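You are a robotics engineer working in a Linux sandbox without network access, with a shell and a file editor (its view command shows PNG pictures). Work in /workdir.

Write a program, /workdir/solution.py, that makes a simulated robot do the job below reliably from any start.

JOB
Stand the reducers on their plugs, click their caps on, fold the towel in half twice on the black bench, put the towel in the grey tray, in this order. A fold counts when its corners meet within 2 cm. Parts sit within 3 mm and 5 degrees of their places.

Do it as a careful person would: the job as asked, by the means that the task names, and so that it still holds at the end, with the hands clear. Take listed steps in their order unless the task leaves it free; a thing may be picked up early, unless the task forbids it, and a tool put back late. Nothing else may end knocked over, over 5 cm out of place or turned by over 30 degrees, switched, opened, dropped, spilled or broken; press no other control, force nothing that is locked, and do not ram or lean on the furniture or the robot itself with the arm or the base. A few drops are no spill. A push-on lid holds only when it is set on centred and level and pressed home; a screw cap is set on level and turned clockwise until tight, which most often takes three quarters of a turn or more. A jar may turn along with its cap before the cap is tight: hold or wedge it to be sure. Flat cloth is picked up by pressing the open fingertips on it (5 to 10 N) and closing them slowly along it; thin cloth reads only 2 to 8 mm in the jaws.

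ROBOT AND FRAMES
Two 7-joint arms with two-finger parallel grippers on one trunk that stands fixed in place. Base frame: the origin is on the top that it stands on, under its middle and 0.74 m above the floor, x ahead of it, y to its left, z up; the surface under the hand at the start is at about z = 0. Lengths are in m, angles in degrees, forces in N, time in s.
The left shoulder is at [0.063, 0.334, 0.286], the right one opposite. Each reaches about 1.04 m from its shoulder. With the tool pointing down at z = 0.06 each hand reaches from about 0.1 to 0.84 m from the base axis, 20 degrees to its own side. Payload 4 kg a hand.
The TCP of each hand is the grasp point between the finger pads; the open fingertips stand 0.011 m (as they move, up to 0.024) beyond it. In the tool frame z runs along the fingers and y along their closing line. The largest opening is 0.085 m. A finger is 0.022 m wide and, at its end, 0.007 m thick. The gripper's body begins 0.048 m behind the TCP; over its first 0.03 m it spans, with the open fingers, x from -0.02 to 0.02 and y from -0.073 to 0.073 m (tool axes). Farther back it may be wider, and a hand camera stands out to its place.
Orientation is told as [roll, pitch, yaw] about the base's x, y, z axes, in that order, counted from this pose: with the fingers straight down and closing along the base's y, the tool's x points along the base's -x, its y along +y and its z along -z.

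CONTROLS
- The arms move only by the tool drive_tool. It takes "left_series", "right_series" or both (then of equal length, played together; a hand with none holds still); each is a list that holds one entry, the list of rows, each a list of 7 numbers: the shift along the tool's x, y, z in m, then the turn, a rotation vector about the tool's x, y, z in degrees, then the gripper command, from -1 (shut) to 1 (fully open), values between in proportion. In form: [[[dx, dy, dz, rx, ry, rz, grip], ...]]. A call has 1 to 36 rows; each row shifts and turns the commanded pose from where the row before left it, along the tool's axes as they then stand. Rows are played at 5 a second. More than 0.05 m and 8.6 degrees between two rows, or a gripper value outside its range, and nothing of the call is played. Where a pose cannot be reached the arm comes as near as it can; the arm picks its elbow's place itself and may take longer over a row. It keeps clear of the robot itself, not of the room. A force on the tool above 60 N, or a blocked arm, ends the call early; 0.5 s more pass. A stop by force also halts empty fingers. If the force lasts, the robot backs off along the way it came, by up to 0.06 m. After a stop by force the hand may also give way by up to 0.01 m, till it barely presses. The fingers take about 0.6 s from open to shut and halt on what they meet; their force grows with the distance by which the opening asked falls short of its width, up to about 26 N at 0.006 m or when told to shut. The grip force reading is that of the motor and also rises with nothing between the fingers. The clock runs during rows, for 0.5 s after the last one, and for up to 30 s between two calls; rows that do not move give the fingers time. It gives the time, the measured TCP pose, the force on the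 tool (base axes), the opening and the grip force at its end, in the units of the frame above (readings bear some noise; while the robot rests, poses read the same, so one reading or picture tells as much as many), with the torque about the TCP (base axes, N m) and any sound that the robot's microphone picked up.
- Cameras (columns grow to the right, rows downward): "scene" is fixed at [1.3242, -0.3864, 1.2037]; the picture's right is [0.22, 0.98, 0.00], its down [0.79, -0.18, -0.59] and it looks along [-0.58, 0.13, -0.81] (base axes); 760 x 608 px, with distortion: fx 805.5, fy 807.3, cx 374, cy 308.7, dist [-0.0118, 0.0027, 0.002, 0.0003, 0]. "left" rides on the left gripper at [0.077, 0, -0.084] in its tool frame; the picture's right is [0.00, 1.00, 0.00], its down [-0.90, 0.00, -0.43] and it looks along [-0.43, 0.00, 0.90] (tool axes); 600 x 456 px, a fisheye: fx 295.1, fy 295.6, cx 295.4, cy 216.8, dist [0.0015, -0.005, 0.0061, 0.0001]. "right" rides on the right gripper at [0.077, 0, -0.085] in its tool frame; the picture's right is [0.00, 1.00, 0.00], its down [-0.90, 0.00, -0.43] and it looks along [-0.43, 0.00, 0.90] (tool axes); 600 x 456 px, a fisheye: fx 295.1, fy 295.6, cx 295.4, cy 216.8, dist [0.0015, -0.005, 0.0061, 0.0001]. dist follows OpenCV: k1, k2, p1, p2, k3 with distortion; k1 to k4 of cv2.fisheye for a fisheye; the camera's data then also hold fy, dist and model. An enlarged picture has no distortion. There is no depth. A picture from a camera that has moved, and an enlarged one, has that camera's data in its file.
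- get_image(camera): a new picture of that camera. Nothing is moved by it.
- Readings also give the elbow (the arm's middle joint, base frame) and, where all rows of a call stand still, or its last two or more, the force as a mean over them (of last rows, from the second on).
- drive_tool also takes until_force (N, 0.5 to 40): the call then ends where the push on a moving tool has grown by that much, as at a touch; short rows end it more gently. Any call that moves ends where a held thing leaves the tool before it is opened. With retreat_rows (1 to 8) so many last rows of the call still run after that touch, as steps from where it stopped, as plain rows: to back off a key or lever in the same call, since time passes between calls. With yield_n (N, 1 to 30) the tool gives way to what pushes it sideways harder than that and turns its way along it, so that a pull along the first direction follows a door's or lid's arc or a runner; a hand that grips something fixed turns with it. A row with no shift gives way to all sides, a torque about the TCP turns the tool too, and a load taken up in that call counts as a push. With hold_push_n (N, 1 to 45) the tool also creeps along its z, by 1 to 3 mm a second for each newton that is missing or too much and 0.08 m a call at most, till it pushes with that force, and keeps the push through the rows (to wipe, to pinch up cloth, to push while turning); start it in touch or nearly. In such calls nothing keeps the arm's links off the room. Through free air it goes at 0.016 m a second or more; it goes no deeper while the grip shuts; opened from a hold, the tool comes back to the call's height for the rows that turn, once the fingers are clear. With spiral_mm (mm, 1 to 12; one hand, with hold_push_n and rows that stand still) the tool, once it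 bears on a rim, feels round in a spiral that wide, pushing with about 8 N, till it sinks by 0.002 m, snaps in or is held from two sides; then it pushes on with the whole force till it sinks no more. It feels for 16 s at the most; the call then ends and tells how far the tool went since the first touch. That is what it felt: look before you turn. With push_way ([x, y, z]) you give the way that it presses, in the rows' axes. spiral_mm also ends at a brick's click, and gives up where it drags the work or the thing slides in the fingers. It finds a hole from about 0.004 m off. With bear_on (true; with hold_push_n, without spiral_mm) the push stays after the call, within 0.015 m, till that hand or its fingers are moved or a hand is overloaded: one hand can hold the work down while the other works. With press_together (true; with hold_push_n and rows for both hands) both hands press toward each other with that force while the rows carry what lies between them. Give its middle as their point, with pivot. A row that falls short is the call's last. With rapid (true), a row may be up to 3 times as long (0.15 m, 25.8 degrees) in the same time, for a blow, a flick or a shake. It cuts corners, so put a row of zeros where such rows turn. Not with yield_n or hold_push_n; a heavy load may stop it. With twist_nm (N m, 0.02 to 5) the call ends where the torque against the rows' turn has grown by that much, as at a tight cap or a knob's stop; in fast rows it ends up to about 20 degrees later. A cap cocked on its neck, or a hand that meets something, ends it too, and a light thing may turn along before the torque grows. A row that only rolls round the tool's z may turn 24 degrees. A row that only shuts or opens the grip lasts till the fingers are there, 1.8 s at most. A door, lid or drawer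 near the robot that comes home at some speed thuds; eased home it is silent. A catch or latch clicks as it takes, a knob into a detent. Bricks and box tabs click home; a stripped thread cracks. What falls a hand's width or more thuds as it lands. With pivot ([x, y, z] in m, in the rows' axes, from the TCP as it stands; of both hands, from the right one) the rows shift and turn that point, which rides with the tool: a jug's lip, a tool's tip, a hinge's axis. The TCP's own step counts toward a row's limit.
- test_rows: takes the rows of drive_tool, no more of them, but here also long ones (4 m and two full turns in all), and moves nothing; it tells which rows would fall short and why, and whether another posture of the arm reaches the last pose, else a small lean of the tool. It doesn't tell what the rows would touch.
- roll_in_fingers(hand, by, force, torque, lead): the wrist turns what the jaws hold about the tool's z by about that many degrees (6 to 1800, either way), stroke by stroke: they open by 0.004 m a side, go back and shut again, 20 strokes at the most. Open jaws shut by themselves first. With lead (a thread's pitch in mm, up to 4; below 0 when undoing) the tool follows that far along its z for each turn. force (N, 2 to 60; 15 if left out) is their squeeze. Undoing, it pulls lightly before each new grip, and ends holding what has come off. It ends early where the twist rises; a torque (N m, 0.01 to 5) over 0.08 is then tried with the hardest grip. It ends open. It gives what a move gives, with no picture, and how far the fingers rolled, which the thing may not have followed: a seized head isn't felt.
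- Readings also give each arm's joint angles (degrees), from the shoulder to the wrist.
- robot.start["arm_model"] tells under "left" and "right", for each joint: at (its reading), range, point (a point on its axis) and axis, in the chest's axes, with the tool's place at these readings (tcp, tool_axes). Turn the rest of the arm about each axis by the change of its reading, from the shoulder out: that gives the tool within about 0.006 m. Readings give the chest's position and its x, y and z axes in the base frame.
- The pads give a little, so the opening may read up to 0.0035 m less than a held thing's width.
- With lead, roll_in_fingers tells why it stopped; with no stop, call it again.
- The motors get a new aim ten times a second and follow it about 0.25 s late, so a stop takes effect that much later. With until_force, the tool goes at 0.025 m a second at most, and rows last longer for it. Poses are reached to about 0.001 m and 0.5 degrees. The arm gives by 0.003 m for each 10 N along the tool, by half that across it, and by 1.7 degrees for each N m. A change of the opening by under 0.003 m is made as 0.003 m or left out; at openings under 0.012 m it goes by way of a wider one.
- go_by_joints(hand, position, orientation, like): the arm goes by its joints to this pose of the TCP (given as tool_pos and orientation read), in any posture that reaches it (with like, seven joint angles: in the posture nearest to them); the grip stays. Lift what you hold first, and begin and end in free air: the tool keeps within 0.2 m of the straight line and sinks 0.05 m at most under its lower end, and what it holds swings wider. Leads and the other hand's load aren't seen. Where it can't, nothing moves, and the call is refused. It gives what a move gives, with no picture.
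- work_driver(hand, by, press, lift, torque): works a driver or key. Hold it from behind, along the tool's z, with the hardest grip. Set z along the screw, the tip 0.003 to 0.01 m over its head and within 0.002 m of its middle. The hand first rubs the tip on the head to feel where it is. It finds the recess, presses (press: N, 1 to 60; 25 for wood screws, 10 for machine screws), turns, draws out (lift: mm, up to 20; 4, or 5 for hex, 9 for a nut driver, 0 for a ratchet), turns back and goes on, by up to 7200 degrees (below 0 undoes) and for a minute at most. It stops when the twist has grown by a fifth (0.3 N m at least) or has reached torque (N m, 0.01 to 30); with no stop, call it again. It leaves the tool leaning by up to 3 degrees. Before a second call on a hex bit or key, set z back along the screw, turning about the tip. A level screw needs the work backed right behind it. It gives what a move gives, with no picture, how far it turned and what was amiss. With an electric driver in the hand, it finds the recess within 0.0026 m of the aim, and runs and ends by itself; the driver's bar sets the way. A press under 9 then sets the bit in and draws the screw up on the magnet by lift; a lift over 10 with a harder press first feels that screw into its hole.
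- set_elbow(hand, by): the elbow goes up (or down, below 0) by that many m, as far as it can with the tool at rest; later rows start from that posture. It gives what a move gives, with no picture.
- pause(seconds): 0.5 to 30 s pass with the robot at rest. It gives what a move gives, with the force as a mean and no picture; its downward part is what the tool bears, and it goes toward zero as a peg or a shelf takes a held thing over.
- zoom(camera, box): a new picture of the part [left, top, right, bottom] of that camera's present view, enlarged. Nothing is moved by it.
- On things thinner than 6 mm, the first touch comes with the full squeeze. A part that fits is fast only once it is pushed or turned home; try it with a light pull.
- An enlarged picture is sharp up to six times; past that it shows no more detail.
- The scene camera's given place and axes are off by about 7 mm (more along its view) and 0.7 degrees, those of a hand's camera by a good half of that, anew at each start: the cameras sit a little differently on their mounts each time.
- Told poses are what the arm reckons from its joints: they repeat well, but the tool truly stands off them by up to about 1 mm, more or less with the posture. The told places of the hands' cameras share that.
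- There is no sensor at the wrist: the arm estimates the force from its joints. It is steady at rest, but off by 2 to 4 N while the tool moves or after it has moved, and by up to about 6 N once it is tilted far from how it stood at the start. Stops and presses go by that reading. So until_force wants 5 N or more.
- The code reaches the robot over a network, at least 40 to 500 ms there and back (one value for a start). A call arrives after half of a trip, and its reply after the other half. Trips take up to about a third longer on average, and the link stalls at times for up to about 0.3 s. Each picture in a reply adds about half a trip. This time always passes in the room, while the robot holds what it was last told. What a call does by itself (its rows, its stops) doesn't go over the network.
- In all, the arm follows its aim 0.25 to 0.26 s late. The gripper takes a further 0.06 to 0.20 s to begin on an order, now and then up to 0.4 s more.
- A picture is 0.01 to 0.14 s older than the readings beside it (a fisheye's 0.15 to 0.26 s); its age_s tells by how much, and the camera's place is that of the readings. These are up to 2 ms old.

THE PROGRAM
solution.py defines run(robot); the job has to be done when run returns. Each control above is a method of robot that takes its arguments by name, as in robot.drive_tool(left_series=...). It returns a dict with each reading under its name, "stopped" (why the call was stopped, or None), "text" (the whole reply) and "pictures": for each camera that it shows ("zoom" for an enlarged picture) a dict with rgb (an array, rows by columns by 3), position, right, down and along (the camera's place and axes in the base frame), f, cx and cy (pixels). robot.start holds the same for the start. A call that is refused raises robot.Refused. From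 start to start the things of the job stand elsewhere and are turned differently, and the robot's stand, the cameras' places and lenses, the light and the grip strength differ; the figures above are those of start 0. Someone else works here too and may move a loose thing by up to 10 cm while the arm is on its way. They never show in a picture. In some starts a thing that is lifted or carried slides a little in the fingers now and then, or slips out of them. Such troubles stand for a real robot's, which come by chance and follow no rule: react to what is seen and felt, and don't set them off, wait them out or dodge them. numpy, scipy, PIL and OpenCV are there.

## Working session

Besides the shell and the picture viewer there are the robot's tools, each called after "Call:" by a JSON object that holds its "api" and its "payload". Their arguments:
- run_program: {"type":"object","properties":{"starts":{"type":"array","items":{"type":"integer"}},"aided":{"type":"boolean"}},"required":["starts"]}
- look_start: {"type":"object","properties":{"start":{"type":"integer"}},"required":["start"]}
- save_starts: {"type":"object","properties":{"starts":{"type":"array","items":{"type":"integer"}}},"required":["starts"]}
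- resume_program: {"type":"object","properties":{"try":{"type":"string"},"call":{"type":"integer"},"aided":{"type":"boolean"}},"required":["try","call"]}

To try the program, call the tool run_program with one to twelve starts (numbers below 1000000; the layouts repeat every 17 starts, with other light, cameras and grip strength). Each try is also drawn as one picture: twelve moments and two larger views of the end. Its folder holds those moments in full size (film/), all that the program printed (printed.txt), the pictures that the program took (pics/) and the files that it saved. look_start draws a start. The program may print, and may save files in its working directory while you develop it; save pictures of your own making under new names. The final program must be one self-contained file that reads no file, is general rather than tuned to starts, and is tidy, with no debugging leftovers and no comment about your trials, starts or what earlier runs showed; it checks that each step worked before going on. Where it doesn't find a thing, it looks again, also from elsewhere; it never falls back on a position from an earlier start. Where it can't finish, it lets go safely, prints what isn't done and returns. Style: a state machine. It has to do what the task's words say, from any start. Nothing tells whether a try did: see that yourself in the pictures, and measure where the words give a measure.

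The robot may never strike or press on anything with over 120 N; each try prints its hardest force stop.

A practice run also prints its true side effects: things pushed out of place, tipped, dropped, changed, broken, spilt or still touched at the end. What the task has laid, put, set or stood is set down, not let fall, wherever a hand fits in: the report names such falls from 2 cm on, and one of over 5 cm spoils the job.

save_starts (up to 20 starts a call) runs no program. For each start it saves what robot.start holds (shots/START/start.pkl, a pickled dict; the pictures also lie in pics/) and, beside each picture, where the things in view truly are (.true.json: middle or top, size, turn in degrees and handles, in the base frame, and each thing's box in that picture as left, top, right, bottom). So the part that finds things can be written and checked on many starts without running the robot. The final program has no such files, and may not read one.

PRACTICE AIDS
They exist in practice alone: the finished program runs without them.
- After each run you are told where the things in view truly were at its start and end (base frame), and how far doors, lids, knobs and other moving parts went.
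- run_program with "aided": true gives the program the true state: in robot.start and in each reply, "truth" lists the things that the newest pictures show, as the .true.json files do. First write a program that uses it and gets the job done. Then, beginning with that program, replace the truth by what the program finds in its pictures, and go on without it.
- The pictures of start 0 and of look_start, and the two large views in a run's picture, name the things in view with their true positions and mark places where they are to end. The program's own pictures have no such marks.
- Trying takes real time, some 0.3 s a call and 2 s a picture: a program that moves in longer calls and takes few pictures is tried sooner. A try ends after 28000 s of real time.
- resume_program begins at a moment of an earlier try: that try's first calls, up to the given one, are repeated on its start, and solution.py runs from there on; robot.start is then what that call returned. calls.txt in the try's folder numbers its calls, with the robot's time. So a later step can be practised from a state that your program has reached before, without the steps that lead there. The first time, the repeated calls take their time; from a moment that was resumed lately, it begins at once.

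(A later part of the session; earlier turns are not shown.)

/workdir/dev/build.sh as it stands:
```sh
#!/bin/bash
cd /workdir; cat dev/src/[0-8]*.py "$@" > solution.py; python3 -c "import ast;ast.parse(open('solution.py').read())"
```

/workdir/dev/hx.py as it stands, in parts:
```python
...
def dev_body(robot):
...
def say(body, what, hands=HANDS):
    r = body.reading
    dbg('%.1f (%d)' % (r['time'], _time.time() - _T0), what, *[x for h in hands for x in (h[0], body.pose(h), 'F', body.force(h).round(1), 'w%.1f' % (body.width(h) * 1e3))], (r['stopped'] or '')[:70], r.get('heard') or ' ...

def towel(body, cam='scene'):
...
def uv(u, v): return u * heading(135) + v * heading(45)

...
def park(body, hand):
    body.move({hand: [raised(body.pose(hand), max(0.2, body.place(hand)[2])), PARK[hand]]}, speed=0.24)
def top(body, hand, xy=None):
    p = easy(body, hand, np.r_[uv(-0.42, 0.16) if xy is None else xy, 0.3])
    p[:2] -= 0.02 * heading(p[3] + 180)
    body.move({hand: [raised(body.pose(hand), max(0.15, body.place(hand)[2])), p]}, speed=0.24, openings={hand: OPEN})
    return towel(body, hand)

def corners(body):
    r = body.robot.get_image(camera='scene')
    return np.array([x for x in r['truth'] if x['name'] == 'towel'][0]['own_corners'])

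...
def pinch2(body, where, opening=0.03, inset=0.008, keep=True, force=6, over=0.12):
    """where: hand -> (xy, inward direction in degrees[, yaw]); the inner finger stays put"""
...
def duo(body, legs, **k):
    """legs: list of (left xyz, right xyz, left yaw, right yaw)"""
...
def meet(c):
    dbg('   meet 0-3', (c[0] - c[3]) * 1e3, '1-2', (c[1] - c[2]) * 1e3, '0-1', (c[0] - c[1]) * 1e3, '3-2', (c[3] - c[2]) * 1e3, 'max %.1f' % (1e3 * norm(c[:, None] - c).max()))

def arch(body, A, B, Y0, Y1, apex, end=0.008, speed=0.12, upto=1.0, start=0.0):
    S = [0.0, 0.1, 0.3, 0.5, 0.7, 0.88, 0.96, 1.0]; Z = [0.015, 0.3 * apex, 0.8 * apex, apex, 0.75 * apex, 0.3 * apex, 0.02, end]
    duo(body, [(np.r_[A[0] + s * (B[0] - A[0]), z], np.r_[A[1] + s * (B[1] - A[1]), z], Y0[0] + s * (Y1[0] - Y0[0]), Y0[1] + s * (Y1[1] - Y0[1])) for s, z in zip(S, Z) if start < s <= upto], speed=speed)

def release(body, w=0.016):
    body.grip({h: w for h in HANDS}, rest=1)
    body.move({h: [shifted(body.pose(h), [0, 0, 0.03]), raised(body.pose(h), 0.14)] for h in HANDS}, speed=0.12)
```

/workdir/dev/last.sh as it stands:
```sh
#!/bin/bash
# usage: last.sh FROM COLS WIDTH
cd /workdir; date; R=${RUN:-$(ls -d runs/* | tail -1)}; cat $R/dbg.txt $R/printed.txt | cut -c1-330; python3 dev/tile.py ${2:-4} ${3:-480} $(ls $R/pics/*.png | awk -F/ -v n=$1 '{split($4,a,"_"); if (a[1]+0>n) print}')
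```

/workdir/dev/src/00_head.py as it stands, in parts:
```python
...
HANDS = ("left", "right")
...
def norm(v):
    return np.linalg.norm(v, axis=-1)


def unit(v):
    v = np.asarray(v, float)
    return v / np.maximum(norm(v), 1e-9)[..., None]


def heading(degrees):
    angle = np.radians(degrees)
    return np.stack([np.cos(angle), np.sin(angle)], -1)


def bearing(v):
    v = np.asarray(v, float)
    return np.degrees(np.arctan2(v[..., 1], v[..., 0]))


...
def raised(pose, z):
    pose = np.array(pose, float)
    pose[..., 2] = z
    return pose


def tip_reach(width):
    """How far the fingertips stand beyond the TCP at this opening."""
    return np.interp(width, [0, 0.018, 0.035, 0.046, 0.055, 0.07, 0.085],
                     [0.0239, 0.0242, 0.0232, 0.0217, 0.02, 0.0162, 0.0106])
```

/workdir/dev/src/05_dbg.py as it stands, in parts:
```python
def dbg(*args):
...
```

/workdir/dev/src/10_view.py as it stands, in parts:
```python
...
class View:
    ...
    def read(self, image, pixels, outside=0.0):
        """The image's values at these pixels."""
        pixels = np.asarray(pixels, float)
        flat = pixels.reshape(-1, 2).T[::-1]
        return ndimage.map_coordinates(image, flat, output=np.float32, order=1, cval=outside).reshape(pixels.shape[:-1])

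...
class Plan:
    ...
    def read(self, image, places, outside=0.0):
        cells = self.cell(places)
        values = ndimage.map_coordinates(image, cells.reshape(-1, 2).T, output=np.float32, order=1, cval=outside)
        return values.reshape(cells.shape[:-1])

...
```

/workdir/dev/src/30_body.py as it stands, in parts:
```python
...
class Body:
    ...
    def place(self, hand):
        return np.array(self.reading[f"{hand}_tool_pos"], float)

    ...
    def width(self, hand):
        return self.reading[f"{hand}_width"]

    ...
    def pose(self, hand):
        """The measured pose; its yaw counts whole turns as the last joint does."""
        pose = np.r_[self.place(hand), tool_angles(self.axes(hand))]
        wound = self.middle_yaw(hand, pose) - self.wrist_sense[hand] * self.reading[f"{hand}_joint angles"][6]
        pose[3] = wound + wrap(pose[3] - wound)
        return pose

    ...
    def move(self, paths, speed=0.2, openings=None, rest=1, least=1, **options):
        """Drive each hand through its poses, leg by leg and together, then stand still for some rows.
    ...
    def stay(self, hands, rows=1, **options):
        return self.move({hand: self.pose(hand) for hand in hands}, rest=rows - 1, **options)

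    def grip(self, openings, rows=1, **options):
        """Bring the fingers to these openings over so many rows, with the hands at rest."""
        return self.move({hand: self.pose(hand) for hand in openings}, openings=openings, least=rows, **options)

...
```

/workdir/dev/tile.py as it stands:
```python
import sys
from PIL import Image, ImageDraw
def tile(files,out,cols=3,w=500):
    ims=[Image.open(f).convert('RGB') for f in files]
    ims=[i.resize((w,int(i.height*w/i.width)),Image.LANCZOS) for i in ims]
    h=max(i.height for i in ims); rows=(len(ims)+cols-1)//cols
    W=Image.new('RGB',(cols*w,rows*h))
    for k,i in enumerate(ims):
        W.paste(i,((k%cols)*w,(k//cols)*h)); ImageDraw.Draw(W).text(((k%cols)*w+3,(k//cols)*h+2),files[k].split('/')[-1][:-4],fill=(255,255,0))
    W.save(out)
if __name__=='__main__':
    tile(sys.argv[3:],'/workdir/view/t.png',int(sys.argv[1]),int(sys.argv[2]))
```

View /workdir/start0/pics/000_scene.png

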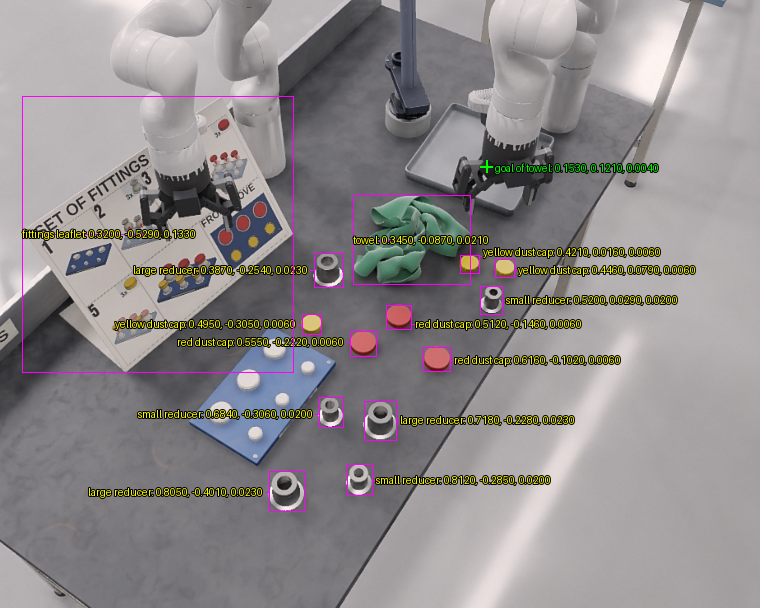

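```bash
cd /workdir/dev; cat > e10.py <<'E'

def run(robot):
    body = dev_body(robot)
    c0 = corners(body)
    ax = unit(c0[2, :2] - c0[1, :2] + c0[3, :2] - c0[0, :2]); side = unit(c0[1, :2] - c0[0, :2])
    P = pinch2(body, {'left': (c0[1, :2] - 0.013 * side, bearing(ax)), 'right': (c0[0, :2] + 0.013 * side, bearing(ax))}, 0.04, 0.016, False, 8, 0.2)
    towel(body, 'left'); c = towel(body, 'right')
    A = [P['left'][:2], P['right'][:2]]; Y = np.array([P['left'][3], P['right'][3]])
    gap = norm(A[0] - A[1])
    mid = (c[2, :2] + c[3, :2]) / 2 - 0.016 * ax
    B = [mid + side * gap / 2, mid - side * gap / 2]
    dbg(Y, gap)
    arch(body, A, B, Y, Y, 0.14, upto=0.7); towel(body); towel(body, 'left'); towel(body, 'right')
    arch(body, A, B, Y, Y, 0.14, start=0.7); meet(towel(body)); towel(body, 'left'); towel(body, 'right')
    release(body)
    meet(towel(body)); towel(body, 'left'); towel(body, 'right')
    park(body, 'left'); top(body, 'right', uv(-0.43, 0.17))
E
./build.sh dev/hx.py dev/e10.py; ls /workdir/runs
```

```text
002_start4
003_start1
004_start1
005_start1
006_start1
007_start1
008_start1
009_start1
010_start1
011_start1
012_start1
013_start1
014_start1
015_start1
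016_start1
017_start1
018_start1
019_start1
```

Call:
{"api": "resume_program", "payload": {"try": "018_start1", "call": 390, "aided": true}}

```text
start 1: the program ran to its end; ended at 644 s after 22 calls; force stops 0; side effects: none; picture: runs/020_start1/film.png
truly, at the start (base frame, m): large reducer middle [0.919, -0.383, 0.023], turned 167.0 degrees; large reducer middle [0.763, -0.408, 0.023], turned -86.0 degrees; large reducer middle [0.711, -0.279, 0.023], turned 152.0 degrees; small reducer middle [0.845, -0.304, 0.02], turned -171.0 degrees; small reducer middle [0.821, -0.53, 0.02], turned 50.0 degrees; small reducer middle [0.766, -0.215, 0.02], turned -1.0 degrees; red dust cap middle [0.618, -0.243, 0.006], turned 142.0 degrees; red dust cap middle [0.638, -0.123, 0.006], turned -48.0 degrees; red dust cap middle [0.502, -0.314, 0.006], turned -46.0 degrees; yellow dust cap middle [0.463, -0.251, 0.006], turned -55.0 degrees; yellow dust cap middle [0.492, -0.057, 0.006], turned 88.0 degrees; yellow dust cap middle [0.571, -0.158, 0.006], turned 57.0 degrees; towel middle [0.381, -0.154, 0.027], its own corners [[0.456, -0.217, 0.001], [0.369, -0.261, 0.001], [0.374, -0.218, 0.033], [0.412, -0.032, 0.001]], 22% lying open; black bench top [0.376, -0.26, 0.0], turned 135.0 degrees; towel tray top [0.229, 0.1, 0.004], turned 139.0 degrees; fittings leaflet middle [0.471, -0.613, 0.133], turned 149.0 degrees
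truly, at the end (base frame, m): large reducer middle [0.682, -0.521, 0.035], turned 127.0 degrees; large reducer middle [0.629, -0.467, 0.035], turned -85.0 degrees; large reducer middle [0.576, -0.414, 0.035], turned 139.0 degrees; small reducer middle [0.68, -0.416, 0.032], turned -173.0 degrees; small reducer middle [0.733, -0.469, 0.032], turned 76.0 degrees; small reducer middle [0.626, -0.363, 0.032], turned 2.0 degrees; red dust cap middle [0.629, -0.467, 0.054], turned 147.0 degrees; red dust cap middle [0.682, -0.521, 0.054], turned -58.0 degrees; red dust cap middle [0.576, -0.414, 0.054], turned -14.0 degrees; yellow dust cap middle [0.626, -0.363, 0.049], turned -54.0 degrees; yellow dust cap middle [0.733, -0.469, 0.049], turned 90.0 degrees; yellow dust cap middle [0.68, -0.417, 0.05], turned 70.0 degrees; towel middle [0.401, -0.208, 0.002], its own corners [[0.475, -0.342, 0.007], [0.263, -0.137, 0.006], [0.23, -0.169, 0.005], [0.436, -0.375, 0.001]], 52% lying open; black bench top [0.376, -0.26, 0.0], turned 135.0 degrees; towel tray top [0.229, 0.1, 0.004], turned 139.0 degrees; grey tray middle [0.229, 0.1, 0.013], turned 139.0 degrees
```

```bash
cd /workdir/dev; ./last.sh 446 4 480 | uniq
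```

```text
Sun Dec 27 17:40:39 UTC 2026
625.3 (21) shut l [0.505 0.076 0.026 133.6 0.300 -0.400] F [-1.9 0.400 8.3] w4.7 r [0.693 -0.111 0.025 133.6 0.200 0.100] F [-1.1 0.300 8.0] w2.5  
  towel [[0.701 -0.121 0.011] [0.497 0.087 0.013] [0.241 -0.159 0.005] [0.447 -0.363 0.001]] sides [0.291 0.355 0.290 0.351] diag [0.462 0.453] {'centre': [0.481, -0.132, 0.003], 'top_z': 0.028, 'lies_open': 0.96}
  towel [[0.701 -0.121 0.012] [0.497 0.087 0.013] [0.241 -0.159 0.005] [0.447 -0.363 0.001]] sides [0.291 0.355 0.290 0.351] diag [0.462 0.453] {'centre': [0.481, -0.132, 0.003], 'top_z': 0.028, 'lies_open': 0.96}
[133.6 133.6] 0.266
630.9 (38) duo l [0.335 -0.086 0.130 133.6 -0.000 -0.200] F [0.600 1.4 -0.500] w2.5 r [0.522 -0.276 0.129 133.6 -0.100 -0.200] F [-0.500 1.3 3.7] w2.5  
  towel [[0.532 -0.285 0.104] [0.328 -0.077 0.107] [0.241 -0.159 0.005] [0.447 -0.363 0.001]] sides [0.291 0.157 0.290 0.155] diag [0.332 0.327] {'centre': [0.425, -0.185, 0.025], 'top_z': 0.123, 'lies_open': 0.51}
  towel [[0.532 -0.284 0.104] [0.328 -0.077 0.107] [0.241 -0.159 0.005] [0.447 -0.363 0.001]] sides [0.291 0.157 0.290 0.155] diag [0.332 0.327] {'centre': [0.424, -0.185, 0.025], 'top_z': 0.123, 'lies_open': 0.51}
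  towel [[0.532 -0.284 0.104] [0.327 -0.077 0.107] [0.241 -0.159 0.005] [0.447 -0.363 0.001]] sides [0.291 0.157 0.290 0.155] diag [0.332 0.328] {'centre': [0.424, -0.185, 0.025], 'top_z': 0.123, 'lies_open': 0.51}
633.5 (54) duo l [0.262 -0.155 0.032 133.6 0.200 0.200] F [-1.0 -0.300 1.3] w2.5 r [0.448 -0.344 0.032 133.6 -0.100 0.400] F [-0.300 0.600 1.7] w2.5  
  towel [[0.458 -0.353 0.007] [0.255 -0.147 0.010] [0.230 -0.170 0.005] [0.441 -0.367 0.001]] sides [0.289 0.034 0.289 0.023] diag [0.292 0.288] {'centre': [0.4, -0.205, 0.003], 'top_z': 0.025, 'lies_open': 0.51}
   meet 0-3 [17.0 14.0 6.0] 1-2 [25.0 23.0 5.0] 0-1 [203.0 -206.0 -3.0] 3-2 [211.0 -197.0 -4.0] max 292.4
  towel [[0.458 -0.353 0.007] [0.255 -0.147 0.010] [0.230 -0.170 0.005] [0.441 -0.367 0.001]] sides [0.289 0.034 0.289 0.023] diag [0.292 0.288] {'centre': [0.4, -0.205, 0.003], 'top_z': 0.025, 'lies_open': 0.51}
  towel [[0.458 -0.353 0.007] [0.255 -0.147 0.010] [0.230 -0.170 0.005] [0.441 -0.367 0.001]] sides [0.289 0.034 0.289 0.023] diag [0.292 0.288] {'centre': [0.401, -0.205, 0.003], 'top_z': 0.025, 'lies_open': 0.51}
  towel [[0.475 -0.342 0.007] [0.263 -0.137 0.006] [0.230 -0.169 0.005] [0.436 -0.375 0.001]] sides [0.295 0.046 0.291 0.051] diag [0.300 0.294] {'centre': [0.401, -0.208, 0.002], 'top_z': 0.021, 'lies_open': 0.52}
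   meet 0-3 [39.0 33.0 6.0] 1-2 [33.0 32.0 1.0] 0-1 [212.0 -205.0 1.0] 3-2 [206.0 -206.0 -4.0] max 299.9
  towel [[0.475 -0.342 0.007] [0.263 -0.137 0.006] [0.230 -0.169 0.005] [0.436 -0.375 0.001]] sides [0.295 0.046 0.291 0.051] diag [0.300 0.294] {'centre': [0.401, -0.208, 0.002], 'top_z': 0.021, 'lies_open': 0.52}
```

View /workdir/view/t.png

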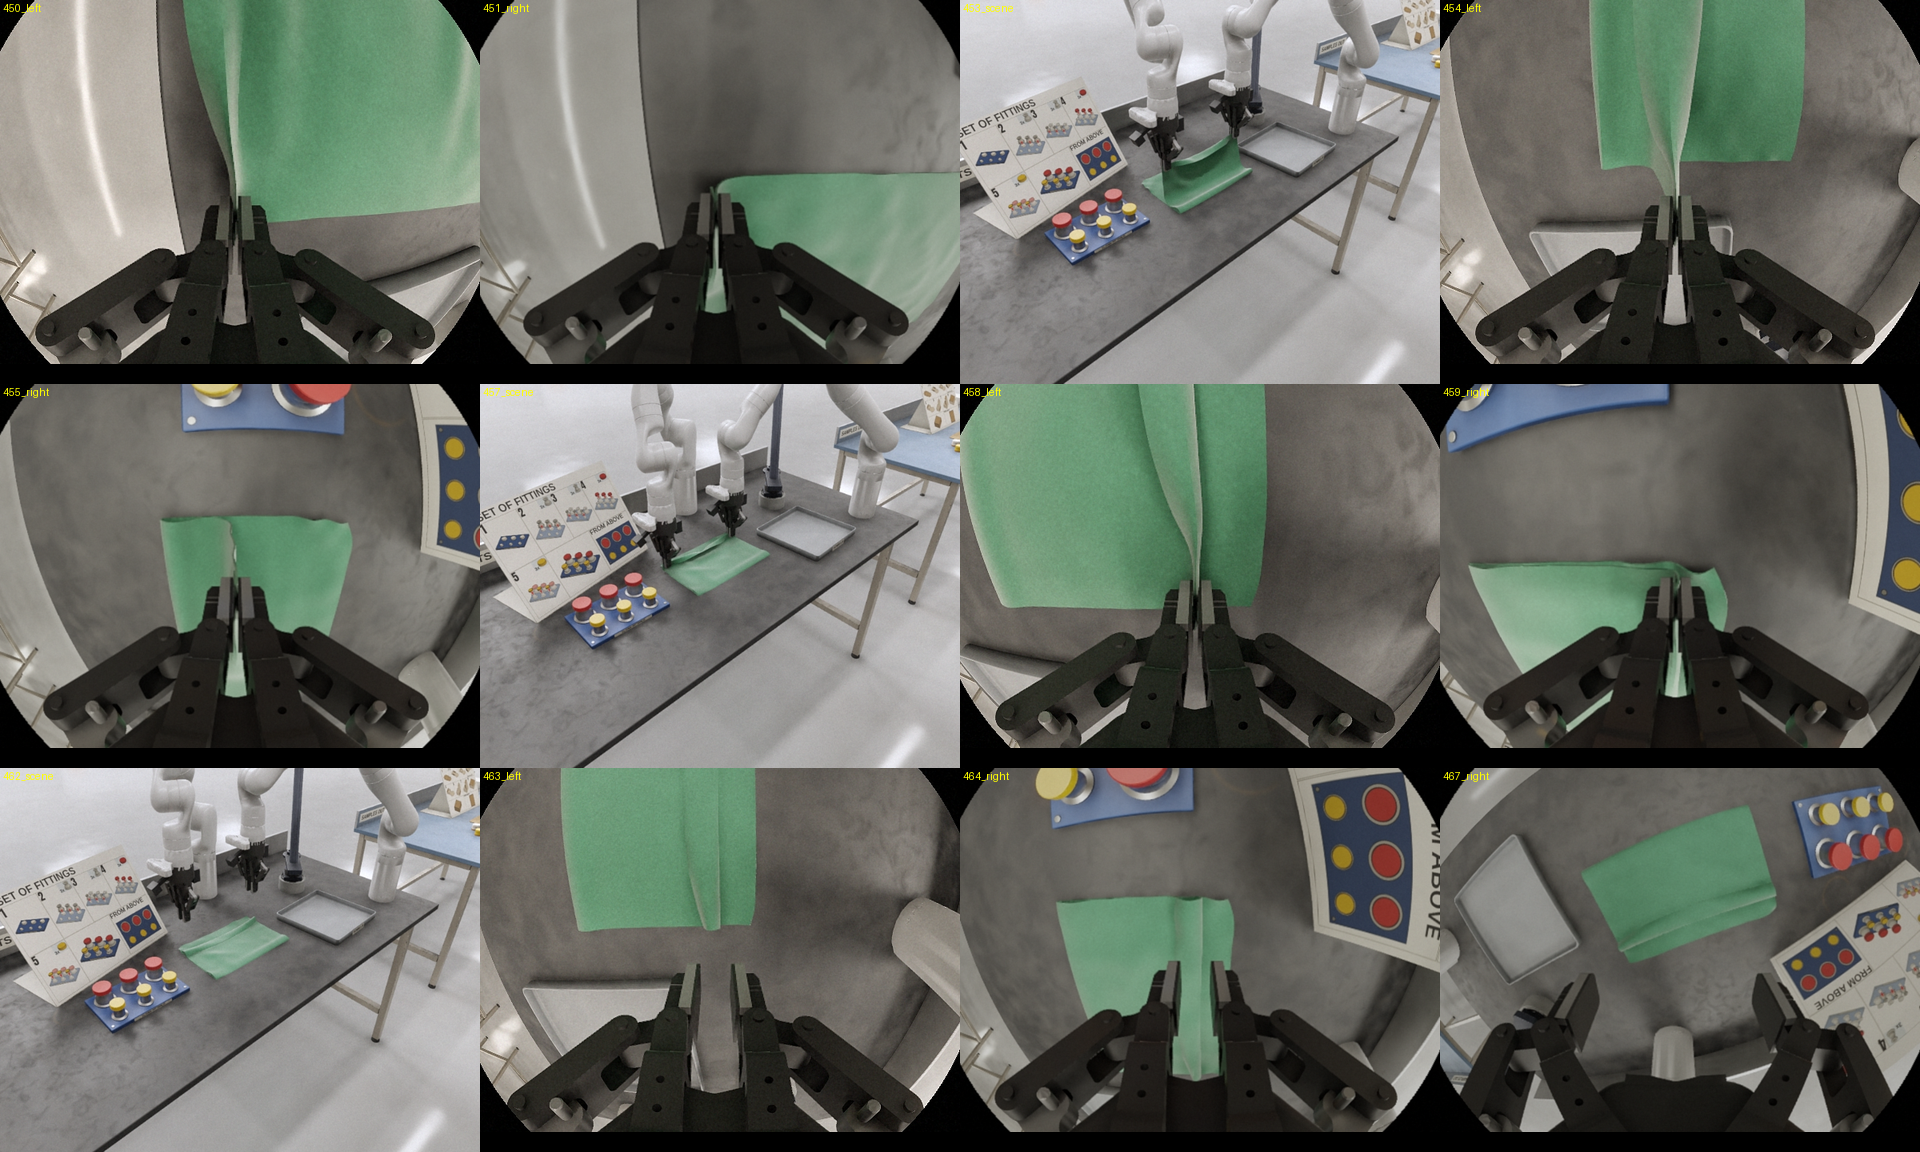

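```bash
cd /workdir/dev; cat >> hx.py <<'E'

def pinch3(body, W, opening=0.04, force=8, over=0.12, rows=5):
    """W: hand -> (xy, yaw)"""
    P = {h: np.r_[w[0], tip_reach(opening) + 0.004, w[1], 0, 0] for h, w in W.items()}
    body.move({h: [raised(body.pose(h), max(over, body.place(h)[2])), raised(P[h], over), raised(P[h], 0.045)] for h in P}, openings={h: opening for h in P}, rest=2)
    body.move(P, speed=0.06, rest=2); say(body, 'down', list(P))
    body.grip({h: 0.0 for h in P}, rows=rows, hold_push_n=force)
    say(body, 'shut', list(P))
    return {h: body.pose(h) for h in P}

def pair(P):
    d = P['left'][:2] - P['right'][:2]; a0 = bearing(d); gap = norm(d)
    def leg(mid, ang, z, g=gap): return (np.r_[mid + heading(ang) * g / 2, z], np.r_[mid - heading(ang) * g / 2, z], P['left'][3] + ang - a0, P['right'][3] + ang - a0)
    return leg, (P['left'][:2] + P['right'][:2]) / 2, a0, gap

def lay(body, leg, end, ang, way, hang, drag=0.04, z=0.008):
    w = heading(way)
    duo(body, [leg(end - w * (hang + drag + 0.02), ang, hang + 0.03)], speed=0.12, rest=4)
    duo(body, [leg(end - w * (hang + drag - 0.03), ang, hang - 0.02), leg(end - w * (0.02 + drag / 2), ang, 0.03), leg(end, ang, z)], speed=0.1)
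E
cat > e11.py <<'E'

def run(robot):
    body = dev_body(robot)
    c0 = corners(body)
    side = unit(c0[1, :2] - c0[0, :2] + c0[2, :2] - c0[3, :2]); a = bearing(side)
    P = pinch3(body, {'left': ((c0[1, :2] + c0[2, :2]) / 2 - 0.014 * side, a), 'right': ((c0[0, :2] + c0[3, :2]) / 2 + 0.014 * side, a)}, 0.04, 8, 0.2)
    towel(body, 'left'); c = towel(body, 'right')
    leg, mid, a0, gap = pair(P)
    duo(body, [leg(mid, a0, 0.22)], speed=0.12, rest=3); meet(towel(body))
    ang = 160
    lay(body, leg, uv(-0.42, 0.08), ang, ang + 90, 0.19)
    meet(towel(body)); towel(body, 'left'); towel(body, 'right')
    release(body, 0.03)
    meet(towel(body)); towel(body, 'left'); towel(body, 'right')
    park(body, 'left'); top(body, 'right', uv(-0.43, 0.17))
E
./build.sh dev/hx.py dev/e11.py
```

```text
(no output)
```

Call:
{"api": "resume_program", "payload": {"try": "018_start1", "call": 390, "aided": true}}

```text
start 1: the program ran to its end; ended at 642 s after 21 calls; force stops 0; side effects: none; picture: runs/021_start1/film.png
truly, at the start (base frame, m): large reducer middle [0.919, -0.383, 0.023], turned 167.0 degrees; large reducer middle [0.763, -0.408, 0.023], turned -86.0 degrees; large reducer middle [0.711, -0.279, 0.023], turned 152.0 degrees; small reducer middle [0.845, -0.304, 0.02], turned -171.0 degrees; small reducer middle [0.821, -0.53, 0.02], turned 50.0 degrees; small reducer middle [0.766, -0.215, 0.02], turned -1.0 degrees; red dust cap middle [0.618, -0.243, 0.006], turned 142.0 degrees; red dust cap middle [0.638, -0.123, 0.006], turned -48.0 degrees; red dust cap middle [0.502, -0.314, 0.006], turned -46.0 degrees; yellow dust cap middle [0.463, -0.251, 0.006], turned -55.0 degrees; yellow dust cap middle [0.492, -0.057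, 0.006], turned 88.0 degrees; yellow dust cap middle [0.571, -0.158, 0.006], turned 57.0 degrees; towel middle [0.381, -0.154, 0.027], its own corners [[0.456, -0.217, 0.001], [0.369, -0.261, 0.001], [0.374, -0.218, 0.033], [0.412, -0.032, 0.001]], 22% lying open; black bench top [0.376, -0.26, 0.0], turned 135.0 degrees; towel tray top [0.229, 0.1, 0.004], turned 139.0 degrees; fittings leaflet middle [0.471, -0.613, 0.133], turned 149.0 degrees
truly, at the end (base frame, m): large reducer middle [0.682, -0.521, 0.035], turned 127.0 degrees; large reducer middle [0.629, -0.467, 0.035], turned -85.0 degrees; large reducer middle [0.576, -0.414, 0.035], turned 139.0 degrees; small reducer middle [0.68, -0.416, 0.032], turned -173.0 degrees; small reducer middle [0.733, -0.469, 0.032], turned 76.0 degrees; small reducer middle [0.626, -0.363, 0.032], turned 2.0 degrees; red dust cap middle [0.629, -0.467, 0.054], turned 147.0 degrees; red dust cap middle [0.682, -0.521, 0.054], turned -58.0 degrees; red dust cap middle [0.576, -0.414, 0.054], turned -14.0 degrees; yellow dust cap middle [0.626, -0.363, 0.049], turned -54.0 degrees; yellow dust cap middle [0.733, -0.469, 0.049], turned 90.0 degrees; yellow dust cap middle [0.68, -0.417, 0.05], turned 70.0 degrees; towel middle [0.469, -0.142, 0.002], its own corners [[0.708, -0.114, 0.001], [0.504, 0.095, 0.001], [0.231, -0.165, 0.005], [0.436, -0.37, 0.001]], 98% lying open; black bench top [0.376, -0.26, 0.0], turned 135.0 degrees; towel tray top [0.229, 0.1, 0.004], turned 139.0 degrees; grey tray middle [0.229, 0.1, 0.013], turned 139.0 degrees
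```

```bash
cd /workdir/dev; ./last.sh 446 4 400 | uniq
```

```text
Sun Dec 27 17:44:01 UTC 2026
618.9 (5) down l [0.379 -0.045 0.026 134.8 -0.100 -0.100] F [-0.700 0.700 1.8] w40.5 r [0.563 -0.230 0.026 134.7 0.100 0.300] F [-0.400 1.6 1.4] w40.5  
622.5 (10) shut l [0.379 -0.046 0.025 134.9 0.400 -0.100] F [-1.4 1.3 8.0] w0.0 r [0.565 -0.230 0.026 134.9 0.600 0.100] F [-0.600 1.8 8.2] w0.0  
  towel [[0.708 -0.114 0.001] [0.503 0.095 0.001] [0.231 -0.165 0.005] [0.436 -0.370 0.001]] sides [0.293 0.376 0.290 0.374] diag [0.480 0.470] {'centre': [0.469, -0.142, 0.002], 'top_z': 0.013, 'lies_open': 0.98}
623.8 (14) duo l [0.379 -0.045 0.072 134.9 0.100 -0.100] F [-1.5 0.600 -0.800] w0.0 r [0.563 -0.231 0.071 134.9 0.000 0.200] F [0.600 0.800 1.0] w0.0 stopped in row 3 (right hand): the held thing left the tool; the comma 
  towel [[0.708 -0.114 0.001] [0.504 0.095 0.001] [0.231 -0.165 0.005] [0.436 -0.370 0.001]] sides [0.292 0.377 0.290 0.374] diag [0.480 0.470] {'centre': [0.469, -0.142, 0.002], 'top_z': 0.013, 'lies_open': 0.98}
   meet 0-3 [272.0 256.0 0.000] 1-2 [273.0 260.0 -4.0] 0-1 [204.0 -209.0 0.000] 3-2 [205.0 -205.0 -4.0] max 479.7
627.5 (18) duo l [0.316 0.039 0.245 159.9 0.200 0.000] F [0.500 0.400 0.100] w0.0 r [0.561 -0.050 0.243 159.7 0.200 -0.100] F [-0.100 -0.400 0.900] w0.0  
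631.9 (21) duo l [0.230 -0.195 0.032 159.4 -0.300 -0.100] F [-1.3 0.700 -0.800] w0.0 r [0.476 -0.284 0.032 159.7 -0.100 0.300] F [-0.600 1.2 1.9] w0.0  
  towel [[0.708 -0.114 0.001] [0.504 0.095 0.001] [0.231 -0.165 0.005] [0.436 -0.370 0.001]] sides [0.292 0.377 0.290 0.374] diag [0.480 0.470] {'centre': [0.469, -0.142, 0.002], 'top_z': 0.013, 'lies_open': 0.98}
   meet 0-3 [272.0 256.0 0.000] 1-2 [273.0 260.0 -4.0] 0-1 [204.0 -209.0 0.000] 3-2 [205.0 -205.0 -4.0] max 479.7
  towel [[0.708 -0.114 0.001] [0.504 0.095 0.001] [0.231 -0.165 0.005] [0.436 -0.370 0.001]] sides [0.292 0.377 0.290 0.374] diag [0.480 0.470] {'centre': [0.469, -0.142, 0.002], 'top_z': 0.013, 'lies_open': 0.98}
   meet 0-3 [272.0 256.0 0.000] 1-2 [273.0 260.0 -4.0] 0-1 [204.0 -209.0 0.000] 3-2 [205.0 -205.0 -4.0] max 479.7
  towel [[0.708 -0.114 0.001] [0.504 0.095 0.001] [0.231 -0.165 0.005] [0.436 -0.370 0.001]] sides [0.292 0.377 0.290 0.374] diag [0.480 0.470] {'centre': [0.469, -0.142, 0.002], 'top_z': 0.013, 'lies_open': 0.98}
```

View /workdir/view/t.png

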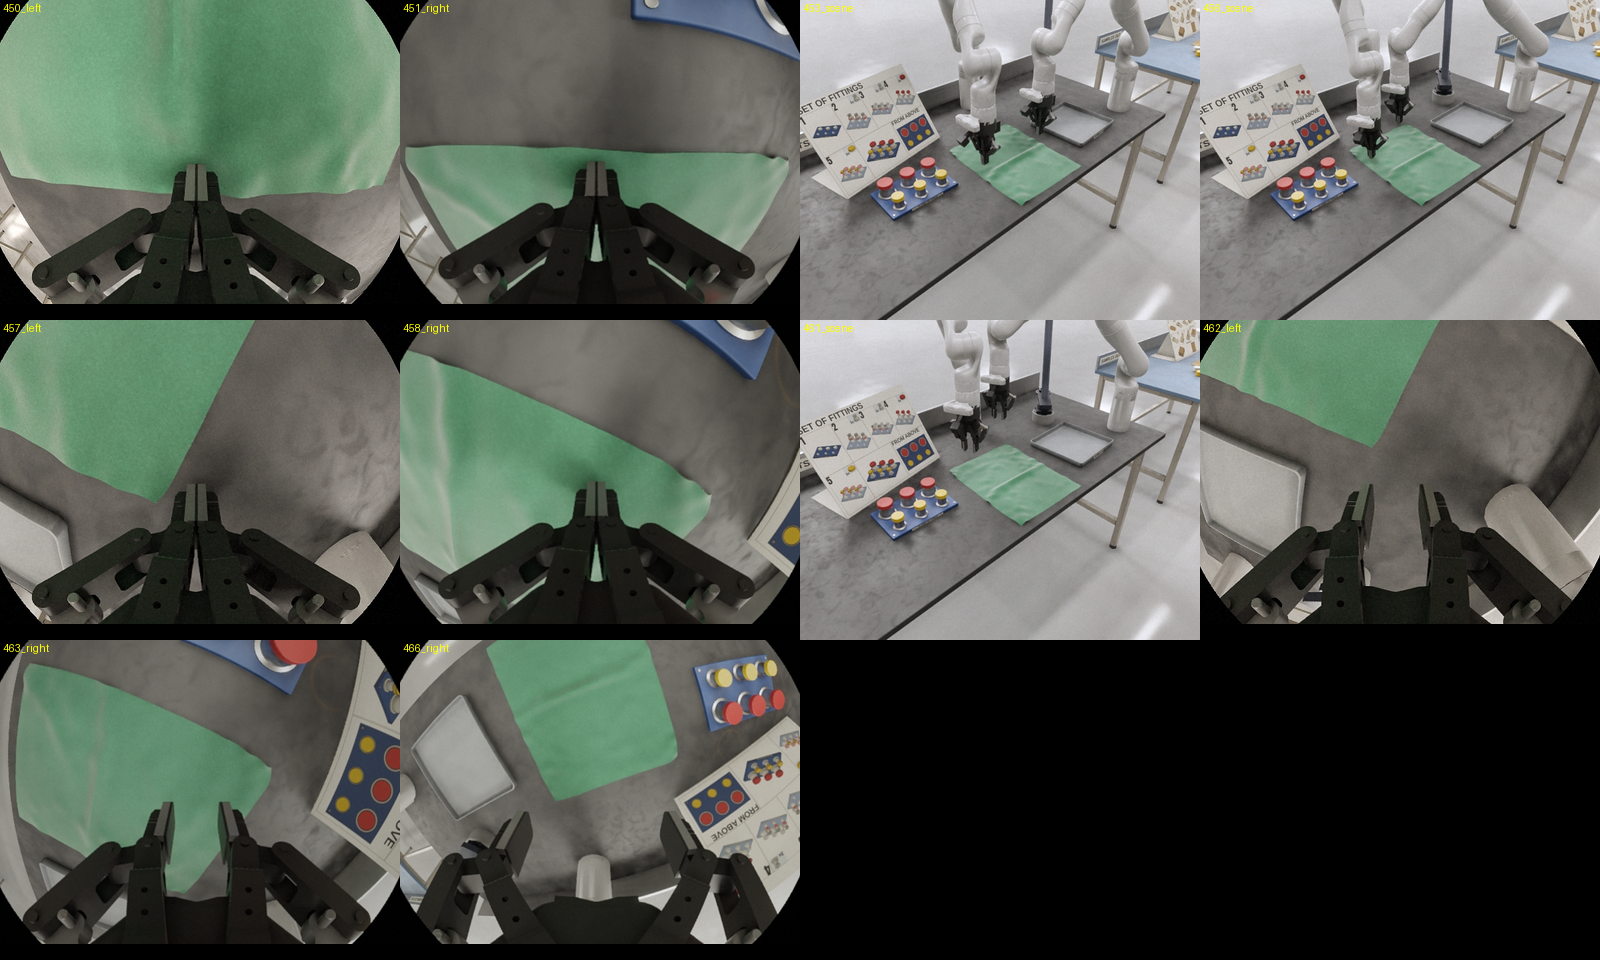

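```bash
cd /workdir/dev; python3 - <<'E'
s=open('hx.py').read()
s=s.replace("""    body.grip({h: 0.0 for h in P}, rows=rows, hold_push_n=force)
    say(body, 'shut', list(P))
    return {h: body.pose(h) for h in P}

def pair""","""    body.stay(list(P), 2, hold_push_n=force); say(body, 'pressed', list(P))
    body.grip({h: 0.0 for h in P}, rows=rows, hold_push_n=force)
    say(body, 'shut', list(P))
    return {h: body.pose(h) for h in P}

def pair""")
open('hx.py','w').write(s)
s=open('e11.py').read()
s=s.replace("    leg, mid","    if min(body.width(h) for h in HANDS) < 0.0006: return\n    leg, mid")
open('e11.py','w').write(s)
E
./build.sh dev/hx.py dev/e11.py
```

```text
(no output)
```

Call:
{"api": "resume_program", "payload": {"try": "018_start1", "call": 390, "aided": true}}

```text
start 1: the program ran to its end; ended at 644 s after 22 calls; force stops 0; side effects: none; picture: runs/022_start1/film.png
truly, at the start (base frame, m): large reducer middle [0.919, -0.383, 0.023], turned 167.0 degrees; large reducer middle [0.763, -0.408, 0.023], turned -86.0 degrees; large reducer middle [0.711, -0.279, 0.023], turned 152.0 degrees; small reducer middle [0.845, -0.304, 0.02], turned -171.0 degrees; small reducer middle [0.821, -0.53, 0.02], turned 50.0 degrees; small reducer middle [0.766, -0.215, 0.02], turned -1.0 degrees; red dust cap middle [0.618, -0.243, 0.006], turned 142.0 degrees; red dust cap middle [0.638, -0.123, 0.006], turned -48.0 degrees; red dust cap middle [0.502, -0.314, 0.006], turned -46.0 degrees; yellow dust cap middle [0.463, -0.251, 0.006], turned -55.0 degrees; yellow dust cap middle [0.492, -0.057, 0.006], turned 88.0 degrees; yellow dust cap middle [0.571, -0.158, 0.006], turned 57.0 degrees; towel middle [0.381, -0.154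, 0.027], its own corners [[0.456, -0.217, 0.001], [0.369, -0.261, 0.001], [0.374, -0.218, 0.033], [0.412, -0.032, 0.001]], 22% lying open; black bench top [0.376, -0.26, 0.0], turned 135.0 degrees; towel tray top [0.229, 0.1, 0.004], turned 139.0 degrees; fittings leaflet middle [0.471, -0.613, 0.133], turned 149.0 degrees
truly, at the end (base frame, m): large reducer middle [0.682, -0.521, 0.035], turned 127.0 degrees; large reducer middle [0.629, -0.467, 0.035], turned -85.0 degrees; large reducer middle [0.576, -0.414, 0.035], turned 139.0 degrees; small reducer middle [0.68, -0.416, 0.032], turned -173.0 degrees; small reducer middle [0.733, -0.469, 0.032], turned 76.0 degrees; small reducer middle [0.626, -0.363, 0.032], turned 2.0 degrees; red dust cap middle [0.629, -0.467, 0.054], turned 147.0 degrees; red dust cap middle [0.682, -0.521, 0.054], turned -58.0 degrees; red dust cap middle [0.576, -0.414, 0.054], turned -14.0 degrees; yellow dust cap middle [0.626, -0.363, 0.049], turned -54.0 degrees; yellow dust cap middle [0.733, -0.469, 0.049], turned 90.0 degrees; yellow dust cap middle [0.68, -0.417, 0.05], turned 70.0 degrees; towel middle [0.383, -0.164, 0.003], its own corners [[0.556, -0.152, 0.001], [0.297, -0.027, 0.005], [0.274, -0.035, 0.024], [0.535, -0.121, 0.01]], 52% lying open; black bench top [0.376, -0.26, 0.0], turned 135.0 degrees; towel tray top [0.229, 0.1, 0.004], turned 139.0 degrees; grey tray middle [0.229, 0.1, 0.013], turned 139.0 degrees
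```

```bash
cd /workdir/dev; ./last.sh 446 4 400 | uniq
```

```text
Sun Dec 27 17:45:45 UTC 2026
618.9 (5) down l [0.379 -0.045 0.026 134.8 -0.100 -0.100] F [-0.700 0.700 1.8] w40.5 r [0.563 -0.230 0.026 134.7 0.100 0.300] F [-0.400 1.6 1.4] w40.5  
619.9 (6) pressed l [0.379 -0.046 0.024 134.8 0.000 -0.100] F [-0.700 0.900 3.6] w40.5 r [0.563 -0.230 0.024 134.7 0.100 0.300] F [0.400 0.900 4.1] w40.8  
623.3 (12) shut l [0.380 -0.046 0.026 134.7 0.500 -0.400] F [-0.200 -0.200 7.3] w2.5 r [0.564 -0.231 0.026 135.1 0.300 -0.100] F [-1.2 -0.500 7.4] w2.0  
  towel [[0.689 -0.156 0.001] [0.509 0.073 0.001] [0.242 -0.159 0.005] [0.447 -0.364 0.001]] sides [0.291 0.354 0.290 0.319] diag [0.447 0.441] {'centre': [0.47, -0.15, 0.003], 'top_z': 0.017, 'lies_open': 0.88}
626.7 (21) duo l [0.380 -0.047 0.239 134.8 -0.400 0.000] F [0.000 0.800 -1.2] w2.5 r [0.562 -0.231 0.240 135.0 -0.100 0.400] F [-0.400 2.5 1.4] w2.0  
  towel [[0.581 -0.257 0.055] [0.375 -0.055 0.035] [0.344 -0.040 0.041] [0.561 -0.225 0.029]] sides [0.289 0.035 0.285 0.046] diag [0.322 0.252] {'centre': [0.473, -0.138, 0.126], 'top_z': 0.229, 'lies_open': 0.09}
   meet 0-3 [20.0 -32.0 26.0] 1-2 [31.0 -15.0 -6.0] 0-1 [206.0 -202.0 20.0] 3-2 [217.0 -185.0 -12.0] max 321.6
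629.9 (27) duo l [0.316 0.039 0.244 159.7 -0.100 0.200] F [-1.0 1.4 0.100] w2.5 r [0.563 -0.050 0.243 160.0 -0.200 -0.200] F [0.100 1.8 -0.100] w2.0  
634.2 (37) duo l [0.233 -0.196 0.033 159.7 0.000 0.000] F [-0.700 1.6 1.6] w2.5 r [0.476 -0.284 0.033 160.0 0.200 0.000] F [-1.6 1.7 1.6] w2.0  
  towel [[0.556 -0.152 0.001] [0.297 -0.027 0.005] [0.274 -0.035 0.024] [0.535 -0.122 0.010]] sides [0.288 0.031 0.275 0.038] diag [0.306 0.256] {'centre': [0.384, -0.163, 0.003], 'top_z': 0.024, 'lies_open': 0.51}
   meet 0-3 [21.0 -30.0 -9.0] 1-2 [23.0 8.0 -19.0] 0-1 [259.0 -125.0 -4.0] 3-2 [261.0 -87.0 -14.0] max 306.2
  towel [[0.556 -0.152 0.001] [0.297 -0.027 0.005] [0.274 -0.035 0.024] [0.535 -0.122 0.010]] sides [0.288 0.031 0.275 0.038] diag [0.306 0.256] {'centre': [0.384, -0.163, 0.003], 'top_z': 0.024, 'lies_open': 0.51}
  towel [[0.556 -0.152 0.001] [0.297 -0.027 0.005] [0.274 -0.035 0.024] [0.535 -0.121 0.010]] sides [0.288 0.031 0.275 0.039] diag [0.306 0.256] {'centre': [0.383, -0.164, 0.003], 'top_z': 0.024, 'lies_open': 0.52}
   meet 0-3 [21.0 -31.0 -9.0] 1-2 [23.0 8.0 -19.0] 0-1 [259.0 -125.0 -4.0] 3-2 [261.0 -86.0 -14.0] max 306.2
  towel [[0.556 -0.152 0.001] [0.297 -0.027 0.005] [0.274 -0.035 0.024] [0.535 -0.121 0.010]] sides [0.288 0.031 0.275 0.039] diag [0.306 0.256] {'centre': [0.383, -0.164, 0.003], 'top_z': 0.024, 'lies_open': 0.52}
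```

View /workdir/view/t.png

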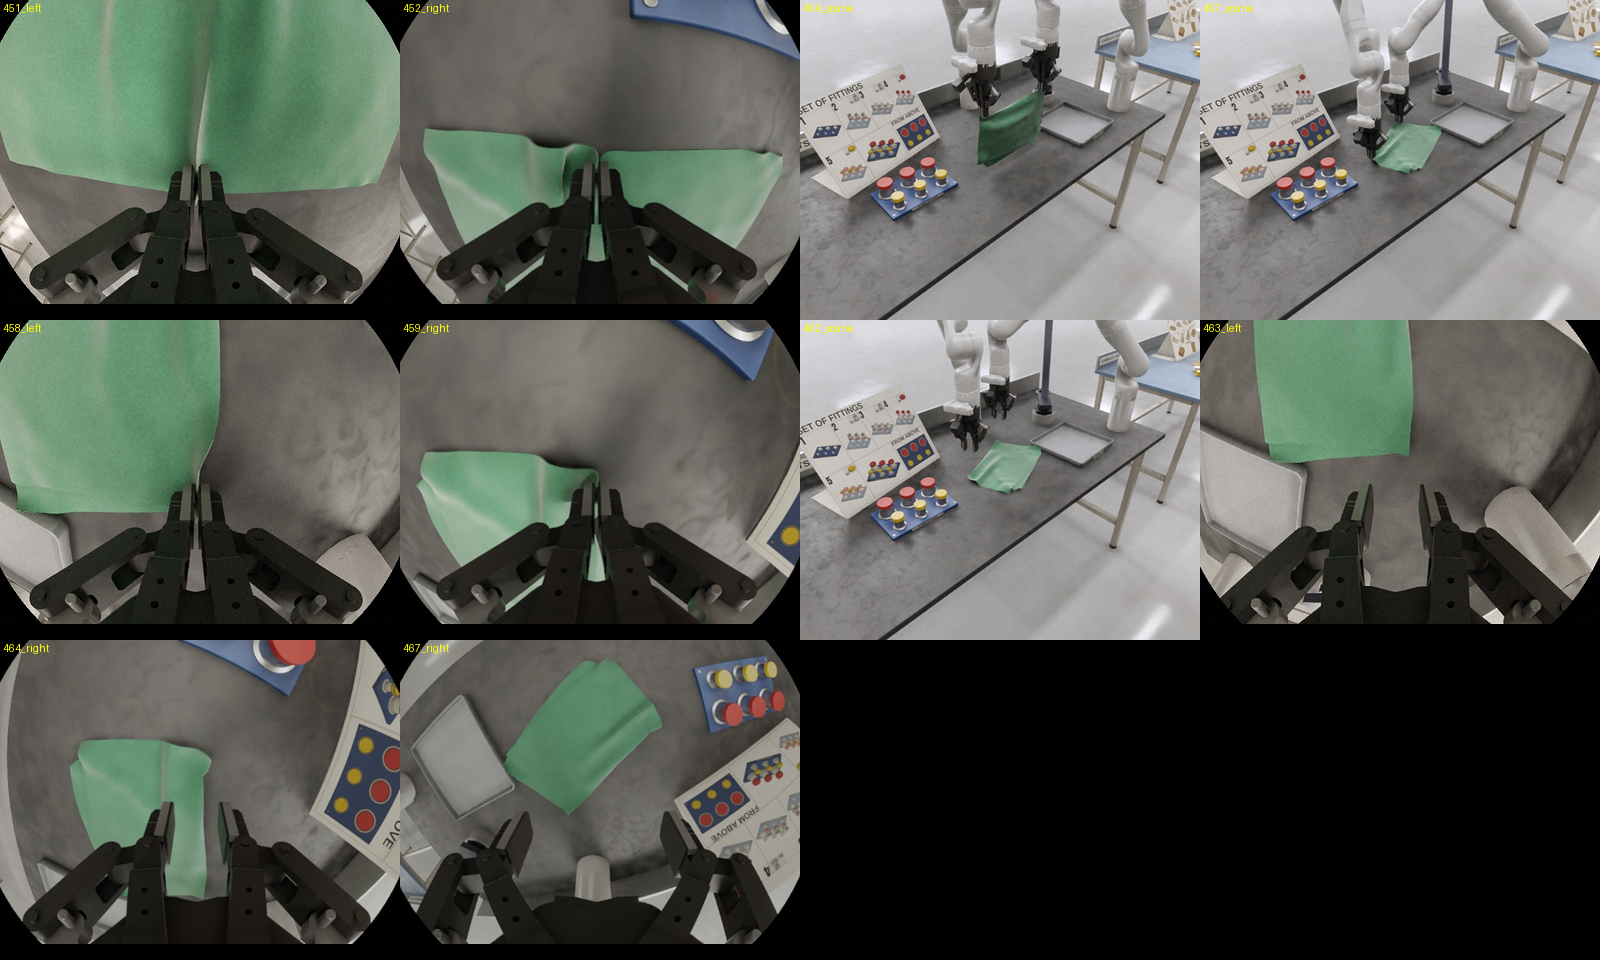

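```bash
cd /workdir; python3 - <<'E'
from PIL import Image
R='runs/022_start1/pics/'
def c(f,box,s=3): 
    i=Image.open(R+f).crop(box); return i.resize((i.width*s,i.height*s),Image.BICUBIC)
ims=[c('452_right.png',(120,170,380,330)),c('459_right.png',(120,170,380,330)),c('464_right.png',(100,130,360,290)),c('454_scene.png',(290,150,550,310))]
W=Image.new('RGB',(1560,960))
for k,i in enumerate(ims): W.paste(i,(k%2*780,k//2*480))
W.save('view/t.png')
E
```

```text
(no output)
```

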